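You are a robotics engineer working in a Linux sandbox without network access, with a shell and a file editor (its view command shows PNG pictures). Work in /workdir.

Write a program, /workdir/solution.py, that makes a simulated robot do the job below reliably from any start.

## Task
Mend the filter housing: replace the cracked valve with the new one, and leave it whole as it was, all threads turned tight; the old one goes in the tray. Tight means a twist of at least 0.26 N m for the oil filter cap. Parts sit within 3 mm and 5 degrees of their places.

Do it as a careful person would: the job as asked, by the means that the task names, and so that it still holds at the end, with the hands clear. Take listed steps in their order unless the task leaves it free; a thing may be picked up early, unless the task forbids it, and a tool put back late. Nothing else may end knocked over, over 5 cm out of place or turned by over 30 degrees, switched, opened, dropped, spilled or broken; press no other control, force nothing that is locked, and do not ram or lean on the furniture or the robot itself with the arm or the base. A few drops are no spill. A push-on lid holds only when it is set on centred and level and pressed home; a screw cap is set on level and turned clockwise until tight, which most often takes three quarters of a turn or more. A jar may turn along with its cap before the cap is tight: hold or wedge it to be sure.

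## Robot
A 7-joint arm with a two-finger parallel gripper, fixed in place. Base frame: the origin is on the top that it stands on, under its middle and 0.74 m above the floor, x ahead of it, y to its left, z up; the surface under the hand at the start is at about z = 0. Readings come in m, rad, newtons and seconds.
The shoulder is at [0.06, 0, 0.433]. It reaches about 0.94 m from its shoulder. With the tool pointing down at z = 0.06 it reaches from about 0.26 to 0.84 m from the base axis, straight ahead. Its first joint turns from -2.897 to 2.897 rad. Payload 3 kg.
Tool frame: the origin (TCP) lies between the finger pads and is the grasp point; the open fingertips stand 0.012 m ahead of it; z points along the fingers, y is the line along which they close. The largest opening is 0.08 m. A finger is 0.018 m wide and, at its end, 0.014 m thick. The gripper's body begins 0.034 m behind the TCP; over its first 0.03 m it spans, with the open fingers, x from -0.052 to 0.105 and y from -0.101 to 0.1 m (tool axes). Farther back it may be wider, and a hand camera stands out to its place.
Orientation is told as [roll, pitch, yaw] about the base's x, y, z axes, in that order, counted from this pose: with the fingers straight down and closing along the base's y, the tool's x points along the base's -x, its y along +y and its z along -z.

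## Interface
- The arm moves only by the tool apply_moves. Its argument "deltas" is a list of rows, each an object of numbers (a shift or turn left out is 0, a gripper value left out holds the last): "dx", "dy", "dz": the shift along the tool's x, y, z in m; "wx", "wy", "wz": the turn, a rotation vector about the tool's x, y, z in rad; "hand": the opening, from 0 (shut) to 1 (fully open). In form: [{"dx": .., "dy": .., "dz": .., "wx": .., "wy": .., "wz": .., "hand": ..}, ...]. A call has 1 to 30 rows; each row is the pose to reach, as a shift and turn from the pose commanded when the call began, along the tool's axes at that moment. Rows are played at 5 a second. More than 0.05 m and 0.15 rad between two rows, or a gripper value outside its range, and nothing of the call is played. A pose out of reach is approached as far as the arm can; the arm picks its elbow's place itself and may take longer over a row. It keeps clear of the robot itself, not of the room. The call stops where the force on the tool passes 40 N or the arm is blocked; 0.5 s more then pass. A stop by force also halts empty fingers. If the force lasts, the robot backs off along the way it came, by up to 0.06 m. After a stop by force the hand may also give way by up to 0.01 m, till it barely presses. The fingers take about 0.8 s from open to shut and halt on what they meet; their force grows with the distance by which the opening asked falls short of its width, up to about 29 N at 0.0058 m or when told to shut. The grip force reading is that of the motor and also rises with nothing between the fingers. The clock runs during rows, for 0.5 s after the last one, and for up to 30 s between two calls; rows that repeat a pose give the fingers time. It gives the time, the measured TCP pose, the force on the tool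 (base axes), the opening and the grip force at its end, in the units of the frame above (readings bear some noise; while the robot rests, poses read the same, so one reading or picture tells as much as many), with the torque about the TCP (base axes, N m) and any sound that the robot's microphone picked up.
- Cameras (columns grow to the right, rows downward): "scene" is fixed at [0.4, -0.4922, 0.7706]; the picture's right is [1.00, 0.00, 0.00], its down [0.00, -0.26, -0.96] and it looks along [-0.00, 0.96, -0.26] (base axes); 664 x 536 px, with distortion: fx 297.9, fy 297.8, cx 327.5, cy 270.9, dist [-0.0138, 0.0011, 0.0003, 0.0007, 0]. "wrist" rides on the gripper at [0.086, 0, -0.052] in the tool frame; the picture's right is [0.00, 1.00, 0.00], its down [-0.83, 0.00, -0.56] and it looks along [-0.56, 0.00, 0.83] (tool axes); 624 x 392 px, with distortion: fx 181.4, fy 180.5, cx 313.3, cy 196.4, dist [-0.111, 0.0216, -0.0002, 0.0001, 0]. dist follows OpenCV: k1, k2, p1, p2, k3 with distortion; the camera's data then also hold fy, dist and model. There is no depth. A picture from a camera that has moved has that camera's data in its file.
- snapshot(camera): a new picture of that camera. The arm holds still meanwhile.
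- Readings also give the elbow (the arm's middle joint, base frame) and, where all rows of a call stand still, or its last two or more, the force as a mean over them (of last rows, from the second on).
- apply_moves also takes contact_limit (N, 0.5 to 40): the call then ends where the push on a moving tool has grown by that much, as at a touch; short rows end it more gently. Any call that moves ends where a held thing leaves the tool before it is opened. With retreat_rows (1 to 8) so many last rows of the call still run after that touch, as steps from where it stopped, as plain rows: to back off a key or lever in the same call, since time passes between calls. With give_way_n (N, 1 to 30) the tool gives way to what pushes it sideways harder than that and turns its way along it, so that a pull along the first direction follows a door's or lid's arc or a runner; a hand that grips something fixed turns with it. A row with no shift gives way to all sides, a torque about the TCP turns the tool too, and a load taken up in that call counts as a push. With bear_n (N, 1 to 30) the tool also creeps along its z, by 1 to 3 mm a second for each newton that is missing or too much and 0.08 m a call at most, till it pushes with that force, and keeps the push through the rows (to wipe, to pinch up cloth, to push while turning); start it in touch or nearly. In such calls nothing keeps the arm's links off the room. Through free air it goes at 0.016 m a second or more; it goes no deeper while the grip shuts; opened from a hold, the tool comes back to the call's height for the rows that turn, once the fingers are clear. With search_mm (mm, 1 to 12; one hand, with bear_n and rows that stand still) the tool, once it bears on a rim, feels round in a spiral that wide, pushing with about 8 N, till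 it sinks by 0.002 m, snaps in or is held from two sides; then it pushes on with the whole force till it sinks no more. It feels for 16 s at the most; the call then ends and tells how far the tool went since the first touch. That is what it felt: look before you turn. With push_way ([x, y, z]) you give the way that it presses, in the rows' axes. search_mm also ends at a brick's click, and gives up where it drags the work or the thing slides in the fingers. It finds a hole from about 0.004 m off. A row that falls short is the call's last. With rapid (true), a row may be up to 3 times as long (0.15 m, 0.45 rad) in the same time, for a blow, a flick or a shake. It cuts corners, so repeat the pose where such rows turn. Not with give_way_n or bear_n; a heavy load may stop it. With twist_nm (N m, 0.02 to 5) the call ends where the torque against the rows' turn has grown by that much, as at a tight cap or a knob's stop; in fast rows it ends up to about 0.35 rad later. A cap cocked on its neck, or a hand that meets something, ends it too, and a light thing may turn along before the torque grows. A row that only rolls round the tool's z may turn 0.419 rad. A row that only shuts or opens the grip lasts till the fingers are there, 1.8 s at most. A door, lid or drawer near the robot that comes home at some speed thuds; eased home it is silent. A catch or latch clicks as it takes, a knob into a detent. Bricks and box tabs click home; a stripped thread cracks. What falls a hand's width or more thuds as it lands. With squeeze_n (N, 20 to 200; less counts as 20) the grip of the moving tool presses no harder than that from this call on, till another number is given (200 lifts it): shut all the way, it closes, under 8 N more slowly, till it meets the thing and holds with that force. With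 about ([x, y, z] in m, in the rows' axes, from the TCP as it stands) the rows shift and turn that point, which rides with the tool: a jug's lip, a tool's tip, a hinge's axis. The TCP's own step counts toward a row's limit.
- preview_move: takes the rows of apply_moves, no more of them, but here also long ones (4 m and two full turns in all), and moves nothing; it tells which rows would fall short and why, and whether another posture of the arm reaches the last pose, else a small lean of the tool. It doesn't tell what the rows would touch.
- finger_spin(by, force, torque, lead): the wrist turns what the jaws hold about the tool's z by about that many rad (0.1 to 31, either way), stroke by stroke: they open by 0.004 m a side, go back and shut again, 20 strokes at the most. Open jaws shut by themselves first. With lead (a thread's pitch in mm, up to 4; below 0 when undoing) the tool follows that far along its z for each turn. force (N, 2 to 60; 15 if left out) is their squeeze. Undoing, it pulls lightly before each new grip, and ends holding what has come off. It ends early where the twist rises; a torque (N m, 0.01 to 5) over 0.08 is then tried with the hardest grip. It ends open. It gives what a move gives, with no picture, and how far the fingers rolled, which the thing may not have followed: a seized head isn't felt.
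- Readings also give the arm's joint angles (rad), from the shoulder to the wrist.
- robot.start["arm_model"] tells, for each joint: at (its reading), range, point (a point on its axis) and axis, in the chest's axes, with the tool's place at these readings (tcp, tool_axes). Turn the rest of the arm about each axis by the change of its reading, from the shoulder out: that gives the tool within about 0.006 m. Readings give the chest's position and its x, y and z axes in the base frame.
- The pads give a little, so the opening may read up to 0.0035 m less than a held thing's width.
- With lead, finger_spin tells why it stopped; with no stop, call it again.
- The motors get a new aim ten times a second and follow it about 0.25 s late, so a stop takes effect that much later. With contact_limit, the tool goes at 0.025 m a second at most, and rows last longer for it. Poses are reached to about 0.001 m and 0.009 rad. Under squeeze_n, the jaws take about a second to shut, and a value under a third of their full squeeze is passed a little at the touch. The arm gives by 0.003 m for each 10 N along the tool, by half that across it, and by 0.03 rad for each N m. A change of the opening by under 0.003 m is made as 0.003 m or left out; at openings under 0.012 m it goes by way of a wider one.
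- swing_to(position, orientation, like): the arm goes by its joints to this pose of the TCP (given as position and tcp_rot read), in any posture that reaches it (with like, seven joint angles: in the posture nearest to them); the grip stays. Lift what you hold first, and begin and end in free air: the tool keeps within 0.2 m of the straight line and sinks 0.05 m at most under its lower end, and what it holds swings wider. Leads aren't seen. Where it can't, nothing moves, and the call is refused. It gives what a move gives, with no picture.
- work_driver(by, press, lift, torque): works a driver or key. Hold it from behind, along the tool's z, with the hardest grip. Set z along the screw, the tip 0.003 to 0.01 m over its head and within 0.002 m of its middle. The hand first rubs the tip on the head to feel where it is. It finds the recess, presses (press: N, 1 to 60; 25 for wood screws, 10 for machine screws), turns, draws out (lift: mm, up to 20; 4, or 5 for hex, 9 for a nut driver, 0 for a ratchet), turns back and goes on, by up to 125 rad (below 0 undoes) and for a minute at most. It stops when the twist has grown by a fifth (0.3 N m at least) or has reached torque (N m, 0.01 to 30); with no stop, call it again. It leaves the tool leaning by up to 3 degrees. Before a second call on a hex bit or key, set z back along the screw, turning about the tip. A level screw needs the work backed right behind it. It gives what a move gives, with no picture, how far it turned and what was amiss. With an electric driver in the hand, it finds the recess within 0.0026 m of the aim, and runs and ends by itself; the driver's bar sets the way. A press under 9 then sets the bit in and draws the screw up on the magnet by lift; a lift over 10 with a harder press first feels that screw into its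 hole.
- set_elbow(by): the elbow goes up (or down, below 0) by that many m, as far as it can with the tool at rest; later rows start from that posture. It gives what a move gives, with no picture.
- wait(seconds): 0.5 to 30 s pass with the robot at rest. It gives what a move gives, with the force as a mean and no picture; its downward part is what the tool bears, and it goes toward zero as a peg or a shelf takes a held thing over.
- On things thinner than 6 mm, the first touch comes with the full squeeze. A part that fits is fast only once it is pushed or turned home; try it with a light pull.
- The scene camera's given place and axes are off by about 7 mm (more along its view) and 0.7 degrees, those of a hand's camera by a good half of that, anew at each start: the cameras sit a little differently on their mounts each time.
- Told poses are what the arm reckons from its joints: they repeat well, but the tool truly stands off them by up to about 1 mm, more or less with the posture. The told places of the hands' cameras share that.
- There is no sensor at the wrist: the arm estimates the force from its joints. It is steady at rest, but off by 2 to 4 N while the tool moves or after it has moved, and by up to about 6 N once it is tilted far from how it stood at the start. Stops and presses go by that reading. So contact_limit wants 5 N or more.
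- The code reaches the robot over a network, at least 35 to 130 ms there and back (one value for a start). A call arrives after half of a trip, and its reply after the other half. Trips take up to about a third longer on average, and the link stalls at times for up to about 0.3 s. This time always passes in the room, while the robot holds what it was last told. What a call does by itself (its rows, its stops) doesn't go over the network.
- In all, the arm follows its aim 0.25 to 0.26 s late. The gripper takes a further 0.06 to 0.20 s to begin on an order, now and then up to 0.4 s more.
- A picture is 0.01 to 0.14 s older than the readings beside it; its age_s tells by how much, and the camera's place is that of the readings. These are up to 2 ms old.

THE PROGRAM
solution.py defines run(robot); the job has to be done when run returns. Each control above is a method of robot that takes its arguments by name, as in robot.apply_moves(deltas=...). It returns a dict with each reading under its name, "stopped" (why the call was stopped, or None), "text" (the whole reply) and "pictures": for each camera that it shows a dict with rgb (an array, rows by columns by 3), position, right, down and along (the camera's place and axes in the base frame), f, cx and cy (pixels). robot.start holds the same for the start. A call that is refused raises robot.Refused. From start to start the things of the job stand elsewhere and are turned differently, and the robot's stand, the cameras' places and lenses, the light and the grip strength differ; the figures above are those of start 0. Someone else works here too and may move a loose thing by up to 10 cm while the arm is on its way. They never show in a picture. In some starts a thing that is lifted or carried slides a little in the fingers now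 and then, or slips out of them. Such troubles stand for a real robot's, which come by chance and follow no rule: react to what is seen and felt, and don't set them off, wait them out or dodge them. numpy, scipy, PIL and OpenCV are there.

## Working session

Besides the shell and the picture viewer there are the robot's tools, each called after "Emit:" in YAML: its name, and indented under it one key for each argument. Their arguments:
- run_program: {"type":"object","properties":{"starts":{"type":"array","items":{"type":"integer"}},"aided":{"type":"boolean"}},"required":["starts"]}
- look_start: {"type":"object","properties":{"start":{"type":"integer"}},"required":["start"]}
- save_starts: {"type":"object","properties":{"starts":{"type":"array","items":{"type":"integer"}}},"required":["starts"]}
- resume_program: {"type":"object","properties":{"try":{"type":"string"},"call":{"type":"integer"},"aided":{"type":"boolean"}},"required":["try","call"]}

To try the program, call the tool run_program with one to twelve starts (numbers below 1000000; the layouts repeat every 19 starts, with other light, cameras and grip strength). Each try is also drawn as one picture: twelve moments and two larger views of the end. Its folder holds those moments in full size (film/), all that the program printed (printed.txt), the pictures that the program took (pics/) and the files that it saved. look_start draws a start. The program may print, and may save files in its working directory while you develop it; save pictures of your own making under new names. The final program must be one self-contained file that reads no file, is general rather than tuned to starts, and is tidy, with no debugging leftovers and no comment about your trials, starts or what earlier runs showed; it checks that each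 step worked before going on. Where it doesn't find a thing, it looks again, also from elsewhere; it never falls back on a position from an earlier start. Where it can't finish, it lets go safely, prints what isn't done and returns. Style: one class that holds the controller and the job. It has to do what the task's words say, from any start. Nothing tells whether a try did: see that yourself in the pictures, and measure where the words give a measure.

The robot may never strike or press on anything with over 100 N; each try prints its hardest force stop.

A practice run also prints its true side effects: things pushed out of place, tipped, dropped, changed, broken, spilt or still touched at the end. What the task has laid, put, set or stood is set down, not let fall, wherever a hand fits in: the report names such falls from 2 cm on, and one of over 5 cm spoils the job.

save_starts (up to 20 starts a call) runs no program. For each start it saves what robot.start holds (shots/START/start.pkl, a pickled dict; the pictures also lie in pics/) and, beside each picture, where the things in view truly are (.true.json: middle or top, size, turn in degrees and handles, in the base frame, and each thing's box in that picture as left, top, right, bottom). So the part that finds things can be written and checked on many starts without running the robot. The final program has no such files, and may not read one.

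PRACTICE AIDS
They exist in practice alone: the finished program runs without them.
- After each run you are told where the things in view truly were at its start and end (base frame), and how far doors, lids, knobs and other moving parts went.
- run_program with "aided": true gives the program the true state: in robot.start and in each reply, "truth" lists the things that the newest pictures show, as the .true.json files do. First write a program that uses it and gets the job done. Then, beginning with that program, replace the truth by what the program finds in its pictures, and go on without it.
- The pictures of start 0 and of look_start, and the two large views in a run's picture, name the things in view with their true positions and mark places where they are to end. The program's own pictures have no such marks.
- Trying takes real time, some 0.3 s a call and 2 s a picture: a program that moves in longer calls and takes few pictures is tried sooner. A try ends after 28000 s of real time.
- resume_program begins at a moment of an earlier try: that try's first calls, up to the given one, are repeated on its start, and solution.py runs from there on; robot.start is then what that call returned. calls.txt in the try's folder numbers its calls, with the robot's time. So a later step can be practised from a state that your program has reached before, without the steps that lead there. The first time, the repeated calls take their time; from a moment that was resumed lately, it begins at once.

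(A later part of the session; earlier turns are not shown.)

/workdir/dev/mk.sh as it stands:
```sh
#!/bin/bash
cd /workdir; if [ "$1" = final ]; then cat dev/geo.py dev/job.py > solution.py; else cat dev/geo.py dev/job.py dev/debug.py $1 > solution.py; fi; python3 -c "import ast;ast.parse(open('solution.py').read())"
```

```bash
cd /workdir && cat dev/geo.py
```

```text
"""Replace the cracked valve of an oil filter housing.

Places are told in the housing's frame: the origin lies on the table under the cap's axis,
x runs along the mounting plate toward the oil cooler and z points up.  A part's own frame
has its origin in the middle of its lower end and z along its axis.
"""
from contextlib import suppress
from functools import partial
from itertools import product
from types import SimpleNamespace

import cv2
import numpy as np
from scipy.optimize import least_squares
from scipy.spatial import ConvexHull
from scipy.spatial.transform import Rotation


# ---------------------------------------------------------------- geometry

def shift(x=0.0, y=0.0, z=0.0):
    pose = np.eye(4)
    pose[:3, 3] = x, y, z
    return pose


def twist(vector):
    pose = np.eye(4)
    pose[:3, :3] = Rotation.from_rotvec(vector).as_matrix()
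    return pose


def turn(axis, degrees):
    return twist(np.eye(3)['xyz'.index(axis)] * np.radians(degrees))


def nudge(change):
    """The pose for a shift and a rotation vector, given as six numbers."""
    return shift(*change[:3]) @ twist(change[3:6])


def at_height(z, pose):
    return shift(z=z - pose[2, 3]) @ pose


def moved(pose, points):
    return np.asarray(points) @ pose[:3, :3].T + pose[:3, 3]


def apart(first, second):
    """The distance and the angle, in degrees, between two poses."""
    step = np.linalg.inv(first) @ second
    return np.linalg.norm(step[:3, 3]), np.degrees(Rotation.from_matrix(step[:3, :3]).magnitude())


def on_its_side(pose):
    return pose[2, 2] < 0.7


def heading(vector):
    return np.degrees(np.arctan2(vector[1], vector[0]))


def unit(vectors):
    return vectors / (np.linalg.norm(vectors, axis=-1, keepdims=True) + 1e-12)


def solid(corners):
    corners = np.array(corners, float)
    return SimpleNamespace(corners=corners, planes=np.unique(ConvexHull(corners).equations.round(7), axis=0))


def box(xs, ys, zs):
    return solid(list(product(xs, ys, zs)))


def rod(low, high, radius, top_radius=None, sides=20):
    angles = np.arange(sides) * 2 * np.pi / sides
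    return solid([(r * np.cos(a), r * np.sin(a), z)
                  for z, r in ((low, radius), (high, top_radius or radius)) for a in angles])


def placed(solids, pose):
    back = np.linalg.inv(pose)
    return [SimpleNamespace(corners=moved(pose, s.corners), planes=s.planes @ back) for s in solids]


def distance(points, solids):
    """How far each point is from the nearest solid, at the least; below zero inside one."""
    nearest = np.full(points.shape[:-1], np.inf)
    for s in solids:
        nearest = np.minimum(nearest, (points @ s.planes[:, :3].T + s.planes[:, 3]).max(-1))
    return nearest


def blocked(eye, points, solids, margin=0.0):
    """Whether the line from the eye to each point passes through a solid."""
    hit = np.zeros(points.shape[:-1], bool)
    for s in solids:
        room = margin - s.planes[:, :3] @ eye - s.planes[:, 3]
        rate = (points - eye) @ s.planes[:, :3].T
        crossing = room / np.where(np.abs(rate) < 1e-9, 1e-9, rate)
        enter = np.where(rate <= -1e-9, crossing, 0).max(-1, initial=0)
        leave = np.where(rate > -1e-9, crossing, 1).min(-1, initial=1)
        hit |= enter < leave
    return hit


# ---------------------------------------------------------------- pictures

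def read_picture(picture, on_hand):
    pose = shift(*picture['position'])
    pose[:3, :3] = np.column_stack([picture[axis] for axis in ('right', 'down', 'along')])
    return SimpleNamespace(rgb=np.asarray(picture['rgb'], np.float32), told=pose, pose=pose, on_hand=on_hand,
                           focal=np.array([picture['f'], picture.get('fy', picture['f'])]),
                           centre=np.array([picture['cx'], picture['cy']]),
                           dist=np.array(picture.get('dist', np.zeros(5)), float))


def project(view, points, camera=None):
    """The pixels of points, and which of them lie in the picture and clear of the hand."""
    local = moved(np.linalg.inv(view.pose if camera is None else camera), points)
    x, y = np.moveaxis(local[..., :2] / np.maximum(local[..., 2:], 1e-3), -1, 0)
    r2 = x * x + y * y
    k1, k2, p1, p2, k3 = view.dist
    gain = 1 + r2 * (k1 + r2 * (k2 + r2 * k3))
    pixels = np.stack([x * gain + 2 * p1 * x * y + p2 * (r2 + 2 * x * x),
                       y * gain + 2 * p2 * x * y + p1 * (r2 + 2 * y * y)], -1) * view.focal + view.centre
    inside = ((pixels > 2) & (pixels < np.array(view.rgb.shape[1::-1]) - 3)).all(-1)
    return pixels, inside & (local[..., 2] > 0.01) & (r2 < 5) & ((y < 0.22) | (not view.on_hand))


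def sample(image, pixels):
    return cv2.remap(image, np.clip(pixels, -9, 9999).astype(np.float32), None, cv2.INTER_LINEAR,
                     borderMode=cv2.BORDER_REPLICATE)


def ramp(values, zero, one):
    return np.clip((values - zero) / (one - zero), 0, 1)


def looks(view, grid, height, screens=()):
    """A plan view at one height: how red, blue, brown, pale, white and dark it is, compared with the table."""
    points = grid + [0, 0, height]
    pixels, seen = project(view, points)
    seen[seen] = ~blocked(view.pose[:3, 3], points[seen], screens, 0.002)
    red, green, blue = np.moveaxis(np.log(sample(view.rgb, pixels) + 8), -1, 0)
    usual = seen & (red - green < 0.45)
    if usual.sum() < 100:
        return dict.fromkeys(('red', 'blue', 'brown', 'pale', 'white', 'dark'), np.full(seen.shape, np.nan))
    wood = usual & (red - blue >= np.median((red - blue)[usual]))
    level, hue, warmth = (values - np.percentile(values[wood], 30) for values in (red, red - green, red - blue))
    tiles = max(round(len(grid) * (grid[0, 1, 0] - grid[0, 0, 0]) / 0.02), 2)
    around = cv2.resize(np.uint8(255 * ramp(np.where(seen, level, 0), -3, 2)), (tiles, tiles), interpolation=cv2.INTER_AREA)
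    around = cv2.resize(cv2.medianBlur(around, 21), seen.shape) / 51 - 3
    pale = ramp(warmth, -0.09, -0.22)
    found = {'red': ramp(hue, 0.2, 0.45), 'blue': ramp(warmth, -0.55, -0.8), 'pale': pale,
             'brown': ramp(warmth - hue, -0.05, 0.15) * ramp(hue, 0.1, 0.25),
             'white': pale * ramp(level, -0.5, -0.15) * ramp(warmth, -0.8, -0.55),
             'dark': ramp(level - around, -0.2, -0.6) * ramp(warmth, -0.8, -0.55)}
    return {name: np.where(seen, value, np.nan) for name, value in found.items()}


def plan_grid(centre, half, step):
    x, y = np.meshgrid(np.arange(-half, half, step) + centre[0], np.arange(-half, half, step) + centre[1])
    return np.dstack([x, y, 0 * x])


def match(views, grid, pattern, yaws, screens=()):
    """Slide a pattern over the plan view; gives the best score and its yaw at each place.

    A pattern is a list of (look, height, weight, region), the region as a test on x and y.
    """
    step = grid[0, 1, 0] - grid[0, 0, 0]
    plans = {height: [looks(view, grid, height, screens) for view in views] for height in {t[1] for t in pattern}}
    maps = []
    for look, height, weight, _ in pattern:
        stack = np.array([plan[look] for plan in plans[height]])
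        count = np.isfinite(stack).sum(0)
        maps.append(np.float32(np.where(count > 0, np.nansum(stack, 0) / np.maximum(count, 1), 0.25)))
    x, y = np.meshgrid(*[np.arange(-round(0.24 / step), round(0.24 / step) + 1) * step] * 2)
    best, best_yaw = np.full(grid.shape[:2], -np.inf), np.zeros(grid.shape[:2])
    for yaw in yaws:
        c, s = np.cos(np.radians(yaw)), np.sin(np.radians(yaw))
        score = 0
        for image, (_, _, weight, region) in zip(maps, pattern):
            mask = region(c * x + s * y, c * y - s * x)
            cut = int(min(np.minimum(index, len(x) - 1 - index).min() for index in np.nonzero(mask)))
            mask = mask[cut:len(x) - cut, cut:len(x) - cut]
            score = score + weight * cv2.filter2D(image, -1, np.float32(mask / mask.sum()), borderType=cv2.BORDER_REPLICATE)
        best_yaw[score > best] = yaw
        best = np.maximum(best, score)
    return best, best_yaw


def peaks(grid, scores, yaws, count, spacing):
    scores, found = scores.copy(), []
    for _ in range(count):
        at = np.unravel_index(scores.argmax(), scores.shape)
        found.append((scores[at], shift(*grid[at]) @ turn('z', yaws[at])))
        scores[np.linalg.norm(grid - grid[at], axis=-1) < spacing] = -np.inf
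    return found


def band(half_x, half_y, inner, outer, centre=(0.0, 0.0)):
    """The region that lies between two distances outside a rectangle."""
    def region(x, y):
        out = np.maximum(np.abs(x - centre[0]) - half_x, np.abs(y - centre[1]) - half_y)
        return (out >= inner) & (out < outer)
    return region


def ring(inner, outer):
    return lambda x, y: (np.hypot(x, y) >= inner) & (np.hypot(x, y) < outer)


def find_edges(view, solids, pose, tone, reach, screens, backdrop):
    """Look for a thing's outline within reach (pixels) of where its pose puts it.

    The tone weighs red, green and blue so that the thing is brighter than what lies around it.
    Gives the outline's points in the thing's frame, the pixels found for them, the outline's
    normals in the picture, and how many points were looked for.
    """
    camera = np.linalg.inv(pose) @ view.pose
    eye, points, tangents, middles = camera[:3, 3], [], [], []
    for s in solids:
        local = moved(np.linalg.inv(camera), s.corners)
        flat = local[:, :2] / np.maximum(local[:, 2:], 0.005)
        loop = cv2.convexHull(np.float32(flat), returnPoints=False).ravel()
        for a, b in zip(loop, np.roll(loop, 1)):
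            count = int(np.clip(np.linalg.norm(flat[a] - flat[b]) * view.focal[0] / 5, 1, 30))
            for share in (np.arange(count) + 0.5) / count:
                points.append(s.corners[a] + share * (s.corners[b] - s.corners[a]))
                tangents.append(unit(s.corners[b] - s.corners[a]))
                middles.append(s.corners.mean(0))
    points = np.array(points)
    pixels, wanted = project(view, points, camera)
    wanted &= ~blocked(eye, eye + 3 * (points - eye), solids, -0.0003)
    wanted &= ~blocked(view.pose[:3, 3], moved(pose, points), screens, 0.002)
    wanted &= ~blocked(view.pose[:3, 3], moved(pose, eye + 9 * (points - eye)), backdrop, 0.002)
    along = unit(project(view, points + 1e-4 * np.array(tangents), camera)[0] - pixels)
    normals = along[:, ::-1] * [1, -1]
    inward = project(view, points + 0.01 * (middles - points), camera)[0] - pixels
    normals *= -np.sign((normals * inward).sum(1, keepdims=True))
    offsets = np.arange(-reach - 2, reach + 2.01, 0.25)
    colours = np.mean([sample(view.rgb, pixels[:, None] + offsets[:, None] * normals[:, None] + side * along[:, None])
                       for side in (-1, 0, 1)], 0)
    fall, level = (colours[:, :-8] - colours[:, 8:]) @ tone, colours @ np.abs(tone)
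    rows, top = np.arange(len(points))[:, None], fall[:, 4:-4].argmax(1)[:, None] + 4
    window = top + np.arange(-4, 5)
    weights = np.maximum(fall[rows, window] - 0.6 * fall[rows, top], 0) + 1e-9
    offset = (weights * offsets[4:-4][window]).sum(1) / weights.sum(1)
    found = wanted & (fall[rows, top] > 0.12 * (level[rows, top + 4] + 20)).ravel()
    return points[found], (pixels + offset[:, None] * normals)[found], normals[found], wanted.sum()


def fit_outlines(views, bodies, model, spread, reaches, screens=(), backdrop=()):
    """Adjust numbers, from zero and within about their spread, till the outlines meet the pictures' edges.

    bodies lists (solids, tone); model(numbers, view) gives their pose and the camera's.  Outlines
    aren't sought behind screens, nor in front of the backdrop, which is of the same tone.
    Gives the numbers and the share of the outlines that was matched.
    """
    numbers = np.zeros(len(spread))
    for reach in reaches:
        edges, sought = [], 0
        for view, (solids, tone) in product(views, bodies):
            pose, camera = model(numbers, view)
            *found, count = find_edges(SimpleNamespace(**{**vars(view), 'pose': camera}), solids, pose, tone, reach,
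                                       screens, backdrop)
            edges.append((view, *found))
            sought += count

        def misses(values):
            rows = []
            for view, points, pixels, normals in edges:
                pose, camera = model(values * spread, view)
                rows.append(((project(view, moved(pose, points), camera)[0] - pixels) * normals).sum(1))
            return np.concatenate(rows)

        def cost(values):
            miss, scale = misses(values), 0.2 * reach
            return np.r_[np.sign(miss) * np.sqrt(np.log1p((miss / scale) ** 2)) * scale, 0.7 * values]

        numbers = least_squares(cost, numbers / spread, max_nfev=12).x * spread
    return numbers, (np.abs(misses(numbers / spread)) < 1.2).sum() / max(sought, 30)


# ---------------------------------------------------------------- the things

PLATE = box((-0.1505, 0.1505), (-0.0602, 0.0602), (0, 0.0063))
COOLER_TOP = box((0.0462, 0.1282), (-0.0369, 0.0369), (0.0570, 0.0573))
COOLER = box((0.046, 0.128), (-0.037, 0.037), (0, 0.061))
PIPE = box((-0.143, -0.09), (0.004, 0.02), (0, 0.066))
COLLAR = rod(0, 0.06, 0.039, sides=12)
HOUSING = [PLATE, COOLER, PIPE, COLLAR, box((-0.116, 0.05), (-0.04, 0.04), (0, 0.026)),
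           box((-0.079, -0.061), (-0.021, -0.003), (0, 0.06))]
VALVE = [rod(0, 0.014, 0.007), rod(0.014, 0.018, 0.016), rod(0.018, 0.1, 0.0085)]
AXIS = np.outer(np.linspace(0, 0.1, 6), [0, 0, 1])
ELEMENT = [rod(0, 0.092, 0.027)]
CAP = [rod(0, 0.012, 0.033), rod(0.012, 0.017, 0.039), rod(0.017, 0.085, 0.035, 0.0335),
       rod(0.085, 0.1, 0.0335, 0.0268), rod(0.1, 0.116, 0.013)]
HOLDER = [box((-0.061, 0.061), (-0.031, 0.031), (0, 0.02))]
TRAY = [box(xs, ys, (0, height)) for xs, ys, height in (
    ((-0.086, 0.086), (-0.061, 0.061), 0.004),
    ((-0.086, -0.08), (-0.061, 0.061), 0.028), ((0.08, 0.086), (-0.061, 0.061), 0.028),
    ((-0.086, 0.086), (-0.061, -0.055), 0.028), ((-0.086, 0.086), (0.055, 0.061), 0.028))]
LEAFLET = [solid([(x, y, z) for x in (-0.225, 0.225) for y, z in ((-0.012, 0), (0.2, 0), (0.085, 0.272), (0.105, 0.272))])]
STAND = [box((-0.25, 0.15), (-0.22, 0.22), (0, 0.1)), box((-0.1, 0.15), (-0.11, 0.11), (0, 0.2))]
ROBOT = STAND + [box((-0.1, 0.15), (-0.11, 0.11), (0.2, 0.45))]

# Places to stand a part: near the housing first, and rather behind it than toward the table's edge.
PARKING = [shift(x, y) for x, y in sorted(
    product(np.arange(-0.15, 0.38, 0.02), (0.11, 0.14, 0.17, 0.06, 0.02, -0.125, -0.165, -0.195)),
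    key=lambda spot: spot[0] + 0.3 * abs(spot[1]) + 0.2 * (spot[1] < 0))]
# Places and headings to lay a part.
BENCH = [shift(x, y) @ turn('z', yaw) for y in (-0.16, -0.14, 0.13) for x in np.arange(0.1, -0.14, -0.02)
         for yaw in (0, 180, 30, -30, 60, -60, 90, -90)]

DARK, WHITE, BROWN, BROWN_ON_RED, BROWN_ON_DARK = (-1, 0, 0), (0, 0, 1), (0, 0, -1), (0, 1, -0.8), (1, 0, -1)
HOUSING_PATTERN = [('dark', 0.004, 1.5, lambda x, y: band(0.15, 0.06, -1, 0)(x, y) & ((x < 0.04) | (np.abs(y) > 0.04))),
                   ('dark', 0.004, -1.5, band(0.15, 0.06, 0.005, 0.03)),
                   ('dark', 0.058, -0.5, band(0.033, 0.03, -1, 0, (0.088, 0))),
                   ('pale', 0.058, 0.5, band(0.033, 0.03, -1, 0, (0.088, 0))),
                   ('dark', 0.12, 1, ring(0, 0.035))]
TRAY_PATTERN = [('red', 0.026, 1, band(0.085, 0.06, -1, 0)), ('red', 0.026, -1, band(0.085, 0.06, 0.001, 0.012))]
HOLDER_PATTERN = [('blue', 0.018, 1, band(0.06, 0.03, -1, 0)), ('blue', 0.018, -1, band(0.06, 0.03, 0.001, 0.012))]
LEAFLET_PATTERN = [('white', 0.0, 1, band(0.21, 0.01, -1, 0, (0, 0.01))),
                   ('pale', 0.0, -1, band(0.21, 0.01, -1, 0, (0, -0.012))),
                   ('pale', 0.0, 0.5, band(0.21, 0.04, -1, 0, (0, 0.04))),
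                   ('pale', 0.0, -0.3, lambda x, y: band(0.235, 0.01, -1, 0, (0, 0.01))(x, y) & (np.abs(x) > 0.213))]


def valve_pattern(look):
    def body(x, y, more):
        return band(0.05, 0.008, -1, more)(x, y) | band(0.003, 0.016, -1, more, (-0.034, 0))(x, y)
    return [(look, 0.013, 1, lambda x, y: body(x, y, 0)),
            (look, 0.013, 0.5, band(0.004, 0.015, -1, 0, (-0.034, 0))),
            (look, 0.013, -1.5, lambda x, y: body(x, y, 0.012) & ~body(x, y, 0.003))]


def standing_pattern(radius, height):
    return [term for level in (0.01, height / 2, height - 0.005) for term in (
        ('dark', level, 0.5, ring(0, radius - 0.002)), ('dark', level, -0.5, ring(radius + 0.002, radius + 0.012)))]


def lying_pattern(half, radius, *shades):
    return [term for look in shades for term in (
        (look, radius, 1.5, band(half - 0.003, radius - 0.003, -1, 0)), (look, radius, -1.2, band(half, radius, 0.004, 0.014)))]


# ---------------------------------------------------------------- the hand

DOWN = turn('y', 180)


def hand_at(x, y, z, yaw):
    return shift(x, y, z) @ turn('z', yaw) @ DOWN


def grasp_at(along, around=0.0, tilt=0.0, back=0.0, spin=0.0):
    """The hand's pose in a part's frame; with no tilt it comes down the part's axis."""
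    return shift(z=along) @ turn('z', around) @ turn('y', tilt) @ DOWN @ turn('z', spin) @ shift(z=-back)


def lattice(xs, ys, zs, step):
    return np.array(list(product(*[np.linspace(a, b, int(np.ceil(abs(b - a) / step)) + 1) for a, b in (xs, ys, zs)])))


def finger_points(opening):
    points = lattice((-0.009, 0.009), (0, 0.014), (-0.03, 0.012), 0.007)
    points[:, 1] = opening / 2 + points[:, 1] * np.interp(points[:, 2], (-0.03, -0.005, 0.012), (1.9, 1.2, 1))
    return np.r_[points, points * [1, -1, 1]]


PALM = np.vstack([lattice((-half, half), (-0.102, 0.102), (-back, -back), 0.012)
                  for half, back in ((0.021, 0.034), (0.026, 0.05), (0.03, 0.075), (0.033, 0.1))]
                 + [lattice((-0.053, -0.053), (-0.04, 0.04), (-0.1, -0.053), 0.015),
                    lattice((0.06, 0.107), (-0.028, 0.028), (-0.085, -0.034), 0.019),
                    lattice((-0.09, 0.09), (-0.03, 0.03), (-0.16, -0.11), 0.06)])
```

```bash
cd /workdir && cat dev/debug.py dev/x2.py dev/show.sh dev/ed.py dev/ov.py dev/pv.py; ls
```

```text
# ======== development wrapper (never part of the final program)
import pickle, time, traceback, sys
VERBOSE = True
def _f(x, n=0): return ' '.join(f'{v:.{n}f}' for v in np.ravel(x))
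class Spy:
    def __init__(s, robot): s._r = robot; s.start = robot.start; s.Refused = robot.Refused; s.truth = {}; s.n = 0; s.log = open('log.txt', 'w'); s.job = None; s.pics = []
    def say(s, *a): print(*a, file=s.log, flush=True)
    def __getattr__(s, name):
        def call(**kw):
            o = getattr(s._r, name)(**kw); s.n += 1; j = s.job; Fi = np.linalg.inv(j.frame)
            who = '<'.join([f.name for f in traceback.extract_stack()[-2::-1] if f.name not in ('play', 'wrapped', '<lambda>', '<listcomp>')][:3])
            if name == 'snapshot':
                for t in o.get('truth', []): s.truth[t['name']] = t
                s.seen = [t['name'] for t in o.get('truth', [])]
                s.say(s.n, 'snapshot', who)
                s.pics.append(dict(n=s.n, who=who, pic=o['pictures'][kw['camera']], truth=o.get('truth'), frame=j.frame, mount=j.mount, tool=j.tool, grasp=j.grasp, held=j.held and j.held.name, poses={t.name: t.pose for t in j.things}))
            elif 'position' in o:
                extra = [l[:150] for l in o['text'].split('\n') if l.split(':')[0] not in ('time','position','tcp_rot','contact_force','wrist_torque','finger_gap','grasp_force','joint angles','elbow','chest position','chest axes','pictures','truth',"joints allow a turn about the tool's z of",'mean force','stops so far') and not l.startswith('stopped')]
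                s.say(s.n, who, 't%.0f' % o['time'], 'p', _f(moved(Fi, o['position']) * 1000, 1), 'F', _f(Fi[:3, :3] @ o.get('mean force', o['contact_force']), 0), 'Tz%.2f' % o['wrist_torque'][2], 'gap%.1f' % (o['finger_gap'] * 1000), 'q', _f(o['joint angles'], 1), (o['stopped'] or '')[:75], *extra)
            return o
        return call
NAMES = {'cap': 'oil filter cap', 'element': 'filter element', 'old valve': 'cracked valve', 'new valve': 'new valve'}
def true_of(job, part):
    spy = job.robot
    for n, t in spy.truth.items():
        if (n == NAMES[part.name] or part.name in n) and 'centre' in t and n in spy.seen: return moved(np.linalg.inv(job.frame), t['centre']), t['tilt']
    return None, None
def wrap(name, after):
    f = getattr(FilterMender, name)
    def wrapped(self, *a, **k):
        r = f(self, *a, **k); after(self, r, *a, **k); return r
    setattr(FilterMender, name, wrapped)
def _found(j, r, part, views, *a, **k):
    c, tilt = true_of(j, part)
    if r:
        e = moved(part.pose, [0, 0, part.length / 2])
        j.robot.say('   FOUND', part.name, _f(e * 1000, 1), 'err', None if c is None else _f((e - c) * 1000, 1), 'tilt %.0f/%s' % (np.degrees(np.arccos(min(part.pose[2, 2],1))), tilt))
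    else: j.robot.say('   NOT FOUND', part.name, None if c is None else _f(c * 1000))
wrap('find_part', _found)
wrap('still_there', _found)
wrap('fit_part', lambda j, r, part, *a, **k: r[0] > .45 and j.robot.say('   fit', part.name, _f(moved(r[1], [0, 0, part.length / 2]) * 1000), 'h%.0f t%.0f share %.2f' % (heading(r[1][:3, 2]), np.degrees(np.arccos(min(r[1][2, 2], 1))), r[0])))
def _hold(j, r, *a, **k):
    if not j.held or not j.robot.truth: return
    j.picture()
    c, tilt = true_of(j, j.held); e = moved(j.load, [0, 0, j.held.length / 2])
    j.robot.say('   HOLD', j.held.name, 'err', None if c is None else _f((e - c) * 1000, 1), 'tilt %.1f/%s' % (np.degrees(np.arccos(min(j.load[2, 2],1))), tilt))
wrap('travel', _hold)
wrap('probe', lambda j, r, *a, **k: j.robot.say('   PROBE %.1f' % (r * 1000)))
def _rec(j, r):
    if j.robot.truth: j.picture('scene'); j.picture()
    j.robot.say('   RECOVERED', *[f"{n[-13:]} {_f(moved(np.linalg.inv(j.frame), t['centre']) * 1000)} t{t['tilt']};" for n, t in j.robot.truth.items() if 'centre' in t and ('filter' in n or n.endswith('valve'))])
wrap('recover', _rec)
wrap('place_in_tray', lambda j, r: j.robot.say('   TRAY', _f(j.tray.pose[:2, 3] * 1000), round(heading(j.tray.pose[:3, 0]))))
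_T = Trouble.__init__
SPY = []
def _init(s, *a): _T(s, *a); 'to grip the new' in a[0] or 'there is no room to put' in a[0] or SPY[0].say('   TROUBLE', *a)
Trouble.__init__ = _init
def run(robot):
    spy = Spy(robot); SPY.append(spy); job = FilterMender(spy); spy.job = job; t = time.process_time()
    try: job.run()
    except Exception: traceback.print_exc(limit=-3, file=sys.stdout); traceback.print_exc(file=spy.log)
    print('calls', spy.n, 'sim', job.reply['time'], 'cpu', round(time.process_time() - t))
    spy.log.close(); pickle.dump(spy.pics, open('pics.pkl', 'wb'))


# harness: drop each removed part once, shortly after it has left the housing
import random
def run(robot):
    spy = Spy(robot); SPY.append(spy); job = FilterMender(spy); spy.job = job; t = time.process_time()
    rnd = random.Random(int(abs(robot.start['position'][0]) * 1e6)); todo = [getattr(job, n) for n in DROP]
    swing = job.swing
    def dropping(goal):
        if any(job.held is p for p in todo) and np.hypot(*job.load[:2, 3]) < .03:
            todo[:] = [p for p in todo if p is not job.held]; way = unit((goal[:3, 3] - job.tool[:3, 3]) * [1, 1, 0])
            d = rnd.uniform(0.0, FAR); name = job.held.name
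            job.move(shift(*way * d) @ job.tool); g = job.held_gap; job.held_gap = 0
            job.play([shift(*way * k * d / 8) @ job.aim for k in (1, 2, 3)], min((g + .012) / .08, 1)); job.robot.wait(seconds=6)
            job.picture('scene'); job.picture(); c, tilt = true_of(job, job.held)
            if c is None: job.picture('scene'); c, tilt = true_of(job, job.held)
            print('DROPPED', name, 'at %.0f' % (d * 1000), '->', None if c is None else _f(c * 1000), tilt)
            job.held_gap = 1; job.check_hold()
        swing(goal)
    job.swing = dropping
    job.fit_valve = job.fit_element = job.fit_cap = lambda: None
    try: job.run()
    except Exception: traceback.print_exc(limit=-3, file=sys.stdout); traceback.print_exc(file=spy.log)
    print('calls', spy.n, 'sim', job.reply['time'], 'cpu', round(time.process_time() - t))
    spy.log.close(); pickle.dump(spy.pics, open('pics.pkl', 'wb'))
DROP = ['element', 'old']; FAR = 0.07
#!/bin/bash
# show.sh run_folder [grep pattern] : compact log
f=$(ls -d /workdir/runs/*$1* | tail -1); grep -E "${2:-.}" $f/log.txt | sed -E 's/ q [-0-9. ]+ / /; s/stopped in row/STOP/; s/the force on the tool changed by as much as was asked.*/touch/' | cut -c1-${3:-170}
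s=open('/workdir/dev/job.py').read()
def rep(a,b,n=1):
    global s
    assert s.count(a)==n,(a,s.count(a))
    s=s.replace(a,b)
def between(a,b,new):
    global s
    i=s.index(a); j=s.index(b,i); s=s[:i]+new+s[j:]
def save(): open('/workdir/dev/job.py','w').write(s)
# ov.py RUN:n[:part] ... : draws the believed pose of a part on pictures
import sys; sys.path.insert(0,'dev')
from pv import *
ims=[]
for a in sys.argv[1:]:
    run,n,*name=a.split(':'); name=name[0] if name else 'new'
    p=[p for p in load(run) if p['n']==int(n)][0]; v=view(p); j=job(p); part=getattr(j,name)
    im=cv2.resize(np.ascontiguousarray(p['pic']['rgb'][:,:,::-1]),None,fx=2,fy=2)
    pose=part.pose if p['held']!=part.name else p['tool']@np.linalg.inv(p['grasp'])
    if pose is not None:
        for s in M.placed(part.solids,pose):
            px,_=M.project(v,s.corners); cv2.polylines(im,[cv2.convexHull(np.int32(px*2))],True,(0,255,0),1)
    if j.leaflet.pose is not None:
        px,ok=M.project(v,M.moved(j.leaflet.pose,[(x,0,0) for x in np.arange(-.21,.21,.01)]))
        for q in px[ok]: cv2.circle(im,tuple(np.int32(q*2)),2,(0,0,255),-1)
    ims.append(cv2.resize(im[:600,174:1074],(750,500)))
if len(ims)%2 and len(ims)>1: ims.append(ims[0]*0)
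cv2.imwrite('/workdir/tmp/s.png',np.vstack([np.hstack(ims[i:i+2]) for i in range(0,len(ims),2)]))
import sys,pickle,glob,types,numpy as np,cv2
from types import SimpleNamespace
np.set_printoptions(precision=2,suppress=True,linewidth=200)
M=types.ModuleType('m'); exec(open('/workdir/dev/geo.py').read()+open('/workdir/dev/job.py').read(),M.__dict__)
def load(run):
    d=sorted(glob.glob(f'/workdir/runs/*{run}*'))[-1]; return pickle.load(open(d+'/pics.pkl','rb'))
START=pickle.load(open('/workdir/shots/0/start.pkl','rb'))
def view(p):
    v=M.read_picture(p['pic'],p['pic']['rgb'].shape[1]<650); v.pose=np.linalg.inv(p['frame'])@v.told@(p['mount'] if v.on_hand else np.eye(4)); return v
def job(p):
    j=M.FilterMender(SimpleNamespace(start=START)); j.frame,j.mount=p['frame'],p['mount']
    for t in j.things: t.pose=p['poses'][t.name]
    return j
def truth(p,name):
    for t in p['truth'] or []:
        if name in t['name'] and 'centre' in t: return M.moved(np.linalg.inv(p['frame']),t['centre']),t['tilt'],t['yaw']
if __name__=='__main__':
    P=load(sys.argv[1]); ns=[int(a) for a in sys.argv[2:]]
    if not ns: print([(p['n'],p['who'].split('<')[1]) for p in P]); sys.exit()
    ims=[cv2.resize(p['pic']['rgb'][:,:,::-1],(624,392)) for p in P if p['n'] in ns]
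    if len(ims)%2 and len(ims)>1: ims.append(ims[0]*0)
    cv2.imwrite('/workdir/tmp/s.png',np.vstack([np.hstack(ims[i:i+2]) for i in range(0,len(ims),2)]))
dev
pics
runs
shots
solution.py
start0
tmp
```

```bash
cd /workdir && dev/mk.sh dev/x2.py && echo ok
```

```text
ok
```

Emit:
run_program:
  starts: [0,2,4,10,11]
  aided: true

```text
start 0: the program ran to its end; ended at 736 s after 345 calls; force stops 0; side effects: none; picture: runs/037_start0/film.png
truly, at the start (base frame, m): new valve middle [0.274, 0.618, 0.013], turned -174.0 degrees; oil filter cap middle [0.23, 0.364, 0.106], turned 45.0 degrees; scrap tray top [0.505, 0.485, 0.004], turned 45.0 degrees; tray middle [0.505, 0.485, 0.014], turned 45.0 degrees; valve holder middle [0.392, 0.569, 0.01], turned 45.0 degrees
truly, at the end (base frame, m): oil filter element middle [0.172, 0.463, 0.046], turned 61.0 degrees; new valve middle [0.274, 0.618, 0.013], turned -174.0 degrees; oil filter cap middle [-0.027, 0.355, 0.058], turned 104.0 degrees; cracked valve middle [0.505, 0.482, 0.018], turned 141.0 degrees; scrap tray top [0.505, 0.485, 0.004], turned 45.0 degrees; tray middle [0.505, 0.485, 0.014], turned 45.0 degrees; valve holder middle [0.392, 0.569, 0.01], turned 45.0 degrees
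DROPPED element at 0 -> -5 3 170 6
remove_element: the element slipped out of the fingers
DROPPED old valve at 15 -> -71 52 28 114
remove_valve: the old valve slipped out of the fingers
remove_valve: the element slipped out of the fingers
remove_valve: the element slipped out of the fingers
calls 345 sim 736.4 cpu 150

start 2: the program ran to its end; ended at 434 s after 200 calls; force stops 1, the hardest at 40 N; side effects: valve new on the floor; picture: runs/037_start2/film.png
truly, at the start (base frame, m): new valve middle [0.303, 0.553, 0.013], turned 11.0 degrees; oil filter cap middle [0.3, 0.364, 0.106], turned 45.0 degrees; scrap tray top [0.576, 0.485, 0.004], turned 45.0 degrees; leaflet middle [0.131, 0.602, 0.133], turned 44.0 degrees; valve holder middle [0.463, 0.569, 0.01], turned 45.0 degrees
truly, at the end (base frame, m): oil filter element middle [0.487, 0.332, 0.027], turned 75.0 degrees; oil filter cap middle [0.375, 0.163, 0.058], turned -75.0 degrees; cracked valve middle [0.299, 0.364, 0.079], turned 45.0 degrees; scrap tray top [0.576, 0.485, 0.004], turned 45.0 degrees; tray middle [0.576, 0.485, 0.014], turned 45.0 degrees; valve holder middle [0.463, 0.569, 0.01], turned 45.0 degrees
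DROPPED element at 40 -> -91 95 30 94
remove_element: the element slipped out of the fingers
remove_element: the arm was stopped: stopped in row 5: the force on the tool changed by as much as was asked; the commanded pose now lies on the row's line, as far along as the tool got
remove_element: the arm was stopped: stopped in row 12: the force on the tool changed by as much as was asked; the commanded pose now lies on the row's line, as far along as the tool got
remove_element: the arm was stopped: stopped in row 10: the force on the tool passed its limit at 40 N (the readings are from after the stop); the commanded pose is now the measured one
remove_element: there is no room to grip the element
Not done: remove element, remove valve, <lambda>, <lambda>, <lambda>
calls 200 sim 434.0 cpu 58

start 4: the program ran to its end; ended at 557 s after 267 calls; force stops 0; side effects: none; picture: runs/037_start4/film.png
truly, at the start (base frame, m): new valve middle [0.459, 0.701, 0.013], turned -52.0 degrees; oil filter cap middle [0.336, 0.4, 0.106], turned 45.0 degrees; scrap tray top [0.612, 0.52, 0.004], turned 45.0 degrees; leaflet middle [0.09, 0.553, 0.133], turned 58.0 degrees; valve holder middle [0.499, 0.605, 0.01], turned 45.0 degrees
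truly, at the end (base frame, m): oil filter element middle [0.167, 0.386, 0.046], turned 75.0 degrees; new valve middle [0.507, 0.338, 0.014], turned -62.0 degrees; oil filter cap middle [0.243, 0.506, 0.058], turned 60.0 degrees; cracked valve middle [0.61, 0.526, 0.018], turned 135.0 degrees; scrap tray top [0.612, 0.52, 0.004], turned 45.0 degrees; tray middle [0.612, 0.52, 0.014], turned 45.0 degrees; valve holder middle [0.499, 0.605, 0.01], turned 45.0 degrees
DROPPED element at 15 -> -30 19 156 43
remove_element: the element slipped out of the fingers
DROPPED old valve at 0 -> 1 0 89 1
remove_valve: the old valve slipped out of the fingers
calls 267 sim 557.1 cpu 110

start 10: the program ran to its end; ended at 376 s after 169 calls; force stops 0; side effects: none; picture: runs/037_start10/film.png
truly, at the start (base frame, m): new valve middle [0.333, 0.732, 0.013], turned 96.0 degrees; oil filter cap middle [0.265, 0.47, 0.106], turned 45.0 degrees; scrap tray top [0.541, 0.591, 0.004], turned 45.0 degrees; leaflet middle [0.009, 0.598, 0.133], turned 40.0 degrees
truly, at the end (base frame, m): oil filter element middle [0.107, 0.481, 0.027], turned -136.0 degrees; new valve middle [0.448, 0.428, 0.013], turned -23.0 degrees; oil filter cap middle [0.303, 0.277, 0.058], turned 105.0 degrees; cracked valve middle [0.264, 0.47, 0.079], turned 45.0 degrees; scrap tray top [0.541, 0.591, 0.004], turned 45.0 degrees; valve holder middle [0.428, 0.675, 0.01], turned 45.0 degrees; tray middle [0.541, 0.591, 0.014], turned 45.0 degrees; leaflet middle [0.009, 0.598, 0.133], turned 40.0 degrees
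DROPPED element at 64 -> -105 119 27 90
remove_element: the element slipped out of the fingers
remove_element: there is no room to grip the element
remove_element: there is no room to grip the element
remove_element: there is no room to grip the element
remove_element: there is no room to grip the element
Not done: remove element, remove valve, <lambda>, <lambda>, <lambda>
calls 169 sim 376.2 cpu 87

start 11: the program ran to its end; ended at 423 s after 195 calls; force stops 0; side effects: none; picture: runs/037_start11/film.png
truly, at the start (base frame, m): new valve middle [0.299, 0.706, 0.013], turned 82.0 degrees; oil filter cap middle [0.265, 0.47, 0.106], turned 45.0 degrees; scrap tray top [0.541, 0.591, 0.004], turned 45.0 degrees; leaflet middle [0.085, 0.738, 0.133], turned 43.0 degrees
truly, at the end (base frame, m): oil filter element middle [0.247, 0.473, 0.164], turned 47.0 degrees; new valve middle [0.452, 0.426, 0.014], turned -35.0 degrees; oil filter cap middle [0.06, 0.463, 0.058], turned -75.0 degrees; cracked valve middle [0.265, 0.472, 0.079], turned 44.0 degrees; scrap tray top [0.541, 0.591, 0.004], turned 45.0 degrees; leaflet middle [0.085, 0.738, 0.133], turned 43.0 degrees; valve holder middle [0.428, 0.675, 0.01], turned 45.0 degrees; tray middle [0.541, 0.591, 0.014], turned 45.0 degrees
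DROPPED element at 6 -> -12 12 166 20
remove_element: the element slipped out of the fingers
remove_element: the element could not be gripped
remove_element: the element could not be gripped
remove_element: the element could not be gripped
remove_element: the element could not be gripped
Not done: remove element, remove valve, <lambda>, <lambda>, <lambda>
calls 195 sim 423.1 cpu 76
```

```bash
cd /workdir && for r in 037_start0 037_start11; do echo == $r; dev/show.sh $r 'TROUBLE|RECOVERED|FOUND|PROBE|HOLD' 200; done
```

```text
== 037_start0
   FOUND new valve 211.2 148.4 20.9 err 1.2 0.4 7.9 tilt 87/94
   HOLD cap err -0.8 -0.2 1.2 tilt 0.1/0
   TROUBLE the element slipped out of the fingers
   FOUND cap -146.9 138.5 58.0 err 2.4 -1.7 -0.0 tilt 0/0
   FOUND new valve 212.7 147.9 20.9 err 2.1 -0.1 7.9 tilt 87/94
   NOT FOUND element -5 3 170
   NOT FOUND element -5 3 170
   PROBE 216.8
   RECOVERED new valve 211 148 13 t94; il filter cap -149 140 58 t0; ilter element -5 3 169 t5; cracked valve -1 0 80 t1;
   HOLD element err 1.0 -1.1 0.9 tilt 0.3/2
   TROUBLE the old valve slipped out of the fingers
   FOUND cap -147.7 139.4 58.0 err 1.7 -0.8 -0.0 tilt 0/0
   NOT FOUND element -72 119 46
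   FOUND element -71.0 119.6 46.0 err 0.6 0.6 -0.0 tilt 0/0
   FOUND new valve 211.9 148.1 20.9 err 1.3 0.1 7.9 tilt 87/94
   NOT FOUND old valve -71 52 28
   FOUND old valve -63.7 53.0 16.9 err 7.2 1.2 -11.1 tilt 99/114
   RECOVERED new valve 211 148 13 t94; il filter cap -149 140 58 t0; ilter element -72 119 46 t0; cracked valve -71 52 28 t114;
   FOUND cap -148.0 139.2 58.0 err 1.3 -1.0 -0.0 tilt 0/0
   FOUND element -71.3 119.2 46.0 err 0.3 0.2 -0.0 tilt 0/0
   FOUND new valve 212.5 147.6 20.9 err 1.9 -0.4 7.9 tilt 87/94
   NOT FOUND old valve -71 52 28
   FOUND old valve -63.1 53.7 16.9 err 7.7 1.9 -11.1 tilt 99/114
   TROUBLE there is no room to grip the old valve
   TROUBLE there is no room to grip the old valve
   TROUBLE there is no room to grip the old valve
   FOUND element -71.6 119.7 46.0 err -0.0 0.7 -0.0 tilt 0/0
   TROUBLE the element slipped out of the fingers
   NOT FOUND cap -188 175 58
   FOUND cap -186.4 174.6 58.0 err 1.8 -0.3 -0.0 tilt 0/0
   FOUND new valve 211.7 147.6 20.9 err 1.2 -0.4 7.9 tilt 87/94
   FOUND element -67.6 109.8 46.0 err 0.5 0.0 -0.0 tilt 0/0
   RECOVERED new valve 211 148 13 t94; il filter cap -188 175 58 t0; ilter element -68 110 46 t0; cracked valve -71 52 28 t114;
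   FOUND cap -186.3 175.0 58.0 err 1.9 0.1 -0.0 tilt 0/0
   FOUND element -67.9 110.2 46.0 err 0.1 0.4 -0.0 tilt 0/0
   FOUND new valve 211.9 147.5 20.9 err 1.4 -0.5 7.9 tilt 87/94
   NOT FOUND old valve -71 52 28
   FOUND old valve -63.3 53.3 16.9 err 7.5 1.5 -11.1 tilt 99/114
   TROUBLE there is no room to grip the old valve
   TROUBLE there is no room to grip the old valve
   TROUBLE there is no room to grip the old valve
   FOUND element -67.6 110.3 46.0 err 0.5 0.5 -0.0 tilt 0/0
   TROUBLE the element slipped out of the fingers
   FOUND cap -186.8 175.0 58.0 err 1.4 0.1 -0.0 tilt 0/0
   FOUND new valve 212.0 146.8 20.9 err 1.5 -1.2 7.9 tilt 87/94
   FOUND element -63.6 106.1 46.0 err 0.2 0.5 -0.0 tilt 0/0
   RECOVERED new valve 211 148 13 t94; il filter cap -188 175 58 t0; ilter element -64 106 46 t0; cracked valve -71 52 28 t114;
   FOUND cap -186.7 175.5 58.0 err 1.6 0.6 -0.0 tilt 0/0
   FOUND element -63.8 106.4 46.0 err -0.0 0.8 -0.0 tilt 0/0
   FOUND new valve 212.1 147.2 20.9 err 1.5 -0.8 7.9 tilt 87/94
   NOT FOUND old valve -71 52 28
   FOUND old valve -63.5 53.4 16.9 err 7.3 1.5 -11.1 tilt 99/114
   TROUBLE there is no room to grip the old valve
   TROUBLE there is no room to grip the old valve
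   TROUBLE there is no room to grip the old valve
   FOUND element -63.6 106.2 46.0 err 0.2 0.7 -0.0 tilt 0/0
   HOLD element err 1.5 0.3 -0.5 tilt 0.1/0
   TROUBLE there is no room to grip the old valve
   NOT FOUND old valve -71 52 28
   FOUND cap -185.8 174.9 58.0 err 2.4 0.0 -0.0 tilt 0/0
   FOUND element 29.9 111.5 46.0 err 1.1 0.9 -0.0 tilt 0/0
   FOUND new valve 212.9 148.0 20.9 err 2.3 -0.0 7.9 tilt 87/94
   NOT FOUND old valve -71 52 28
   FOUND old valve -63.4 53.2 16.9 err 7.4 1.4 -11.1 tilt 99/114
   TROUBLE there is no room to grip the old valve
   NOT FOUND old valve -71 52 28
   HOLD old valve err 5.8 -1.3 -12.5 tilt 95.0/110
   HOLD old valve err 5.1 -0.5 -11.9 tilt 95.0/110
== 037_start11
   FOUND new valve 191.6 143.0 16.9 err 0.8 0.8 3.9 tilt 96/94
   FOUND new valve 190.9 142.1 16.9 err 0.1 -0.2 3.9 tilt 96/94
   HOLD new valve err -1.1 0.5 4.9 tilt 94.9/93
   HOLD cap err -0.0 1.0 1.1 tilt 0.1/0
   TROUBLE the element slipped out of the fingers
   FOUND cap -149.0 138.5 58.0 err 0.9 -0.9 0.0 tilt 0/0
   NOT FOUND new valve 101 -164 14
   NOT FOUND new valve 101 -164 14
   NOT FOUND element -12 12 166
   NOT FOUND element -12 12 166
   PROBE 217.7
   RECOVERED new valve 101 -164 14 t95; il filter cap -150 139 58 t0; ilter element -11 13 166 t20; cracked valve -1 -0 79 t1;
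   TROUBLE the element could not be gripped
   FOUND cap -150.8 138.2 58.0 err -0.9 -1.2 0.0 tilt 0/0
   FOUND new valve 100.0 -163.1 13.1 err -0.5 1.3 -0.9 tilt 95/95
   RECOVERED new valve 101 -164 14 t95; il filter cap -150 139 58 t0; ilter element -11 13 165 t21; cracked valve 0 -0 79 t1;
   TROUBLE the element could not be gripped
   FOUND cap -149.2 138.9 58.0 err 0.6 -0.5 0.0 tilt 0/0
   FOUND new valve 100.6 -162.5 13.1 err 0.1 1.9 -0.9 tilt 95/95
   RECOVERED new valve 101 -164 14 t95; il filter cap -150 139 58 t0; ilter element -11 13 165 t21; cracked valve 0 -0 79 t1;
   TROUBLE the element could not be gripped
   FOUND cap -148.8 139.0 58.0 err 1.0 -0.4 0.0 tilt 0/0
   FOUND new valve 101.3 -162.8 13.1 err 0.7 1.7 -0.9 tilt 95/95
   RECOVERED new valve 101 -164 14 t95; il filter cap -150 139 58 t0; ilter element -10 13 164 t22; cracked valve 1 1 79 t2;
   TROUBLE the element could not be gripped
```

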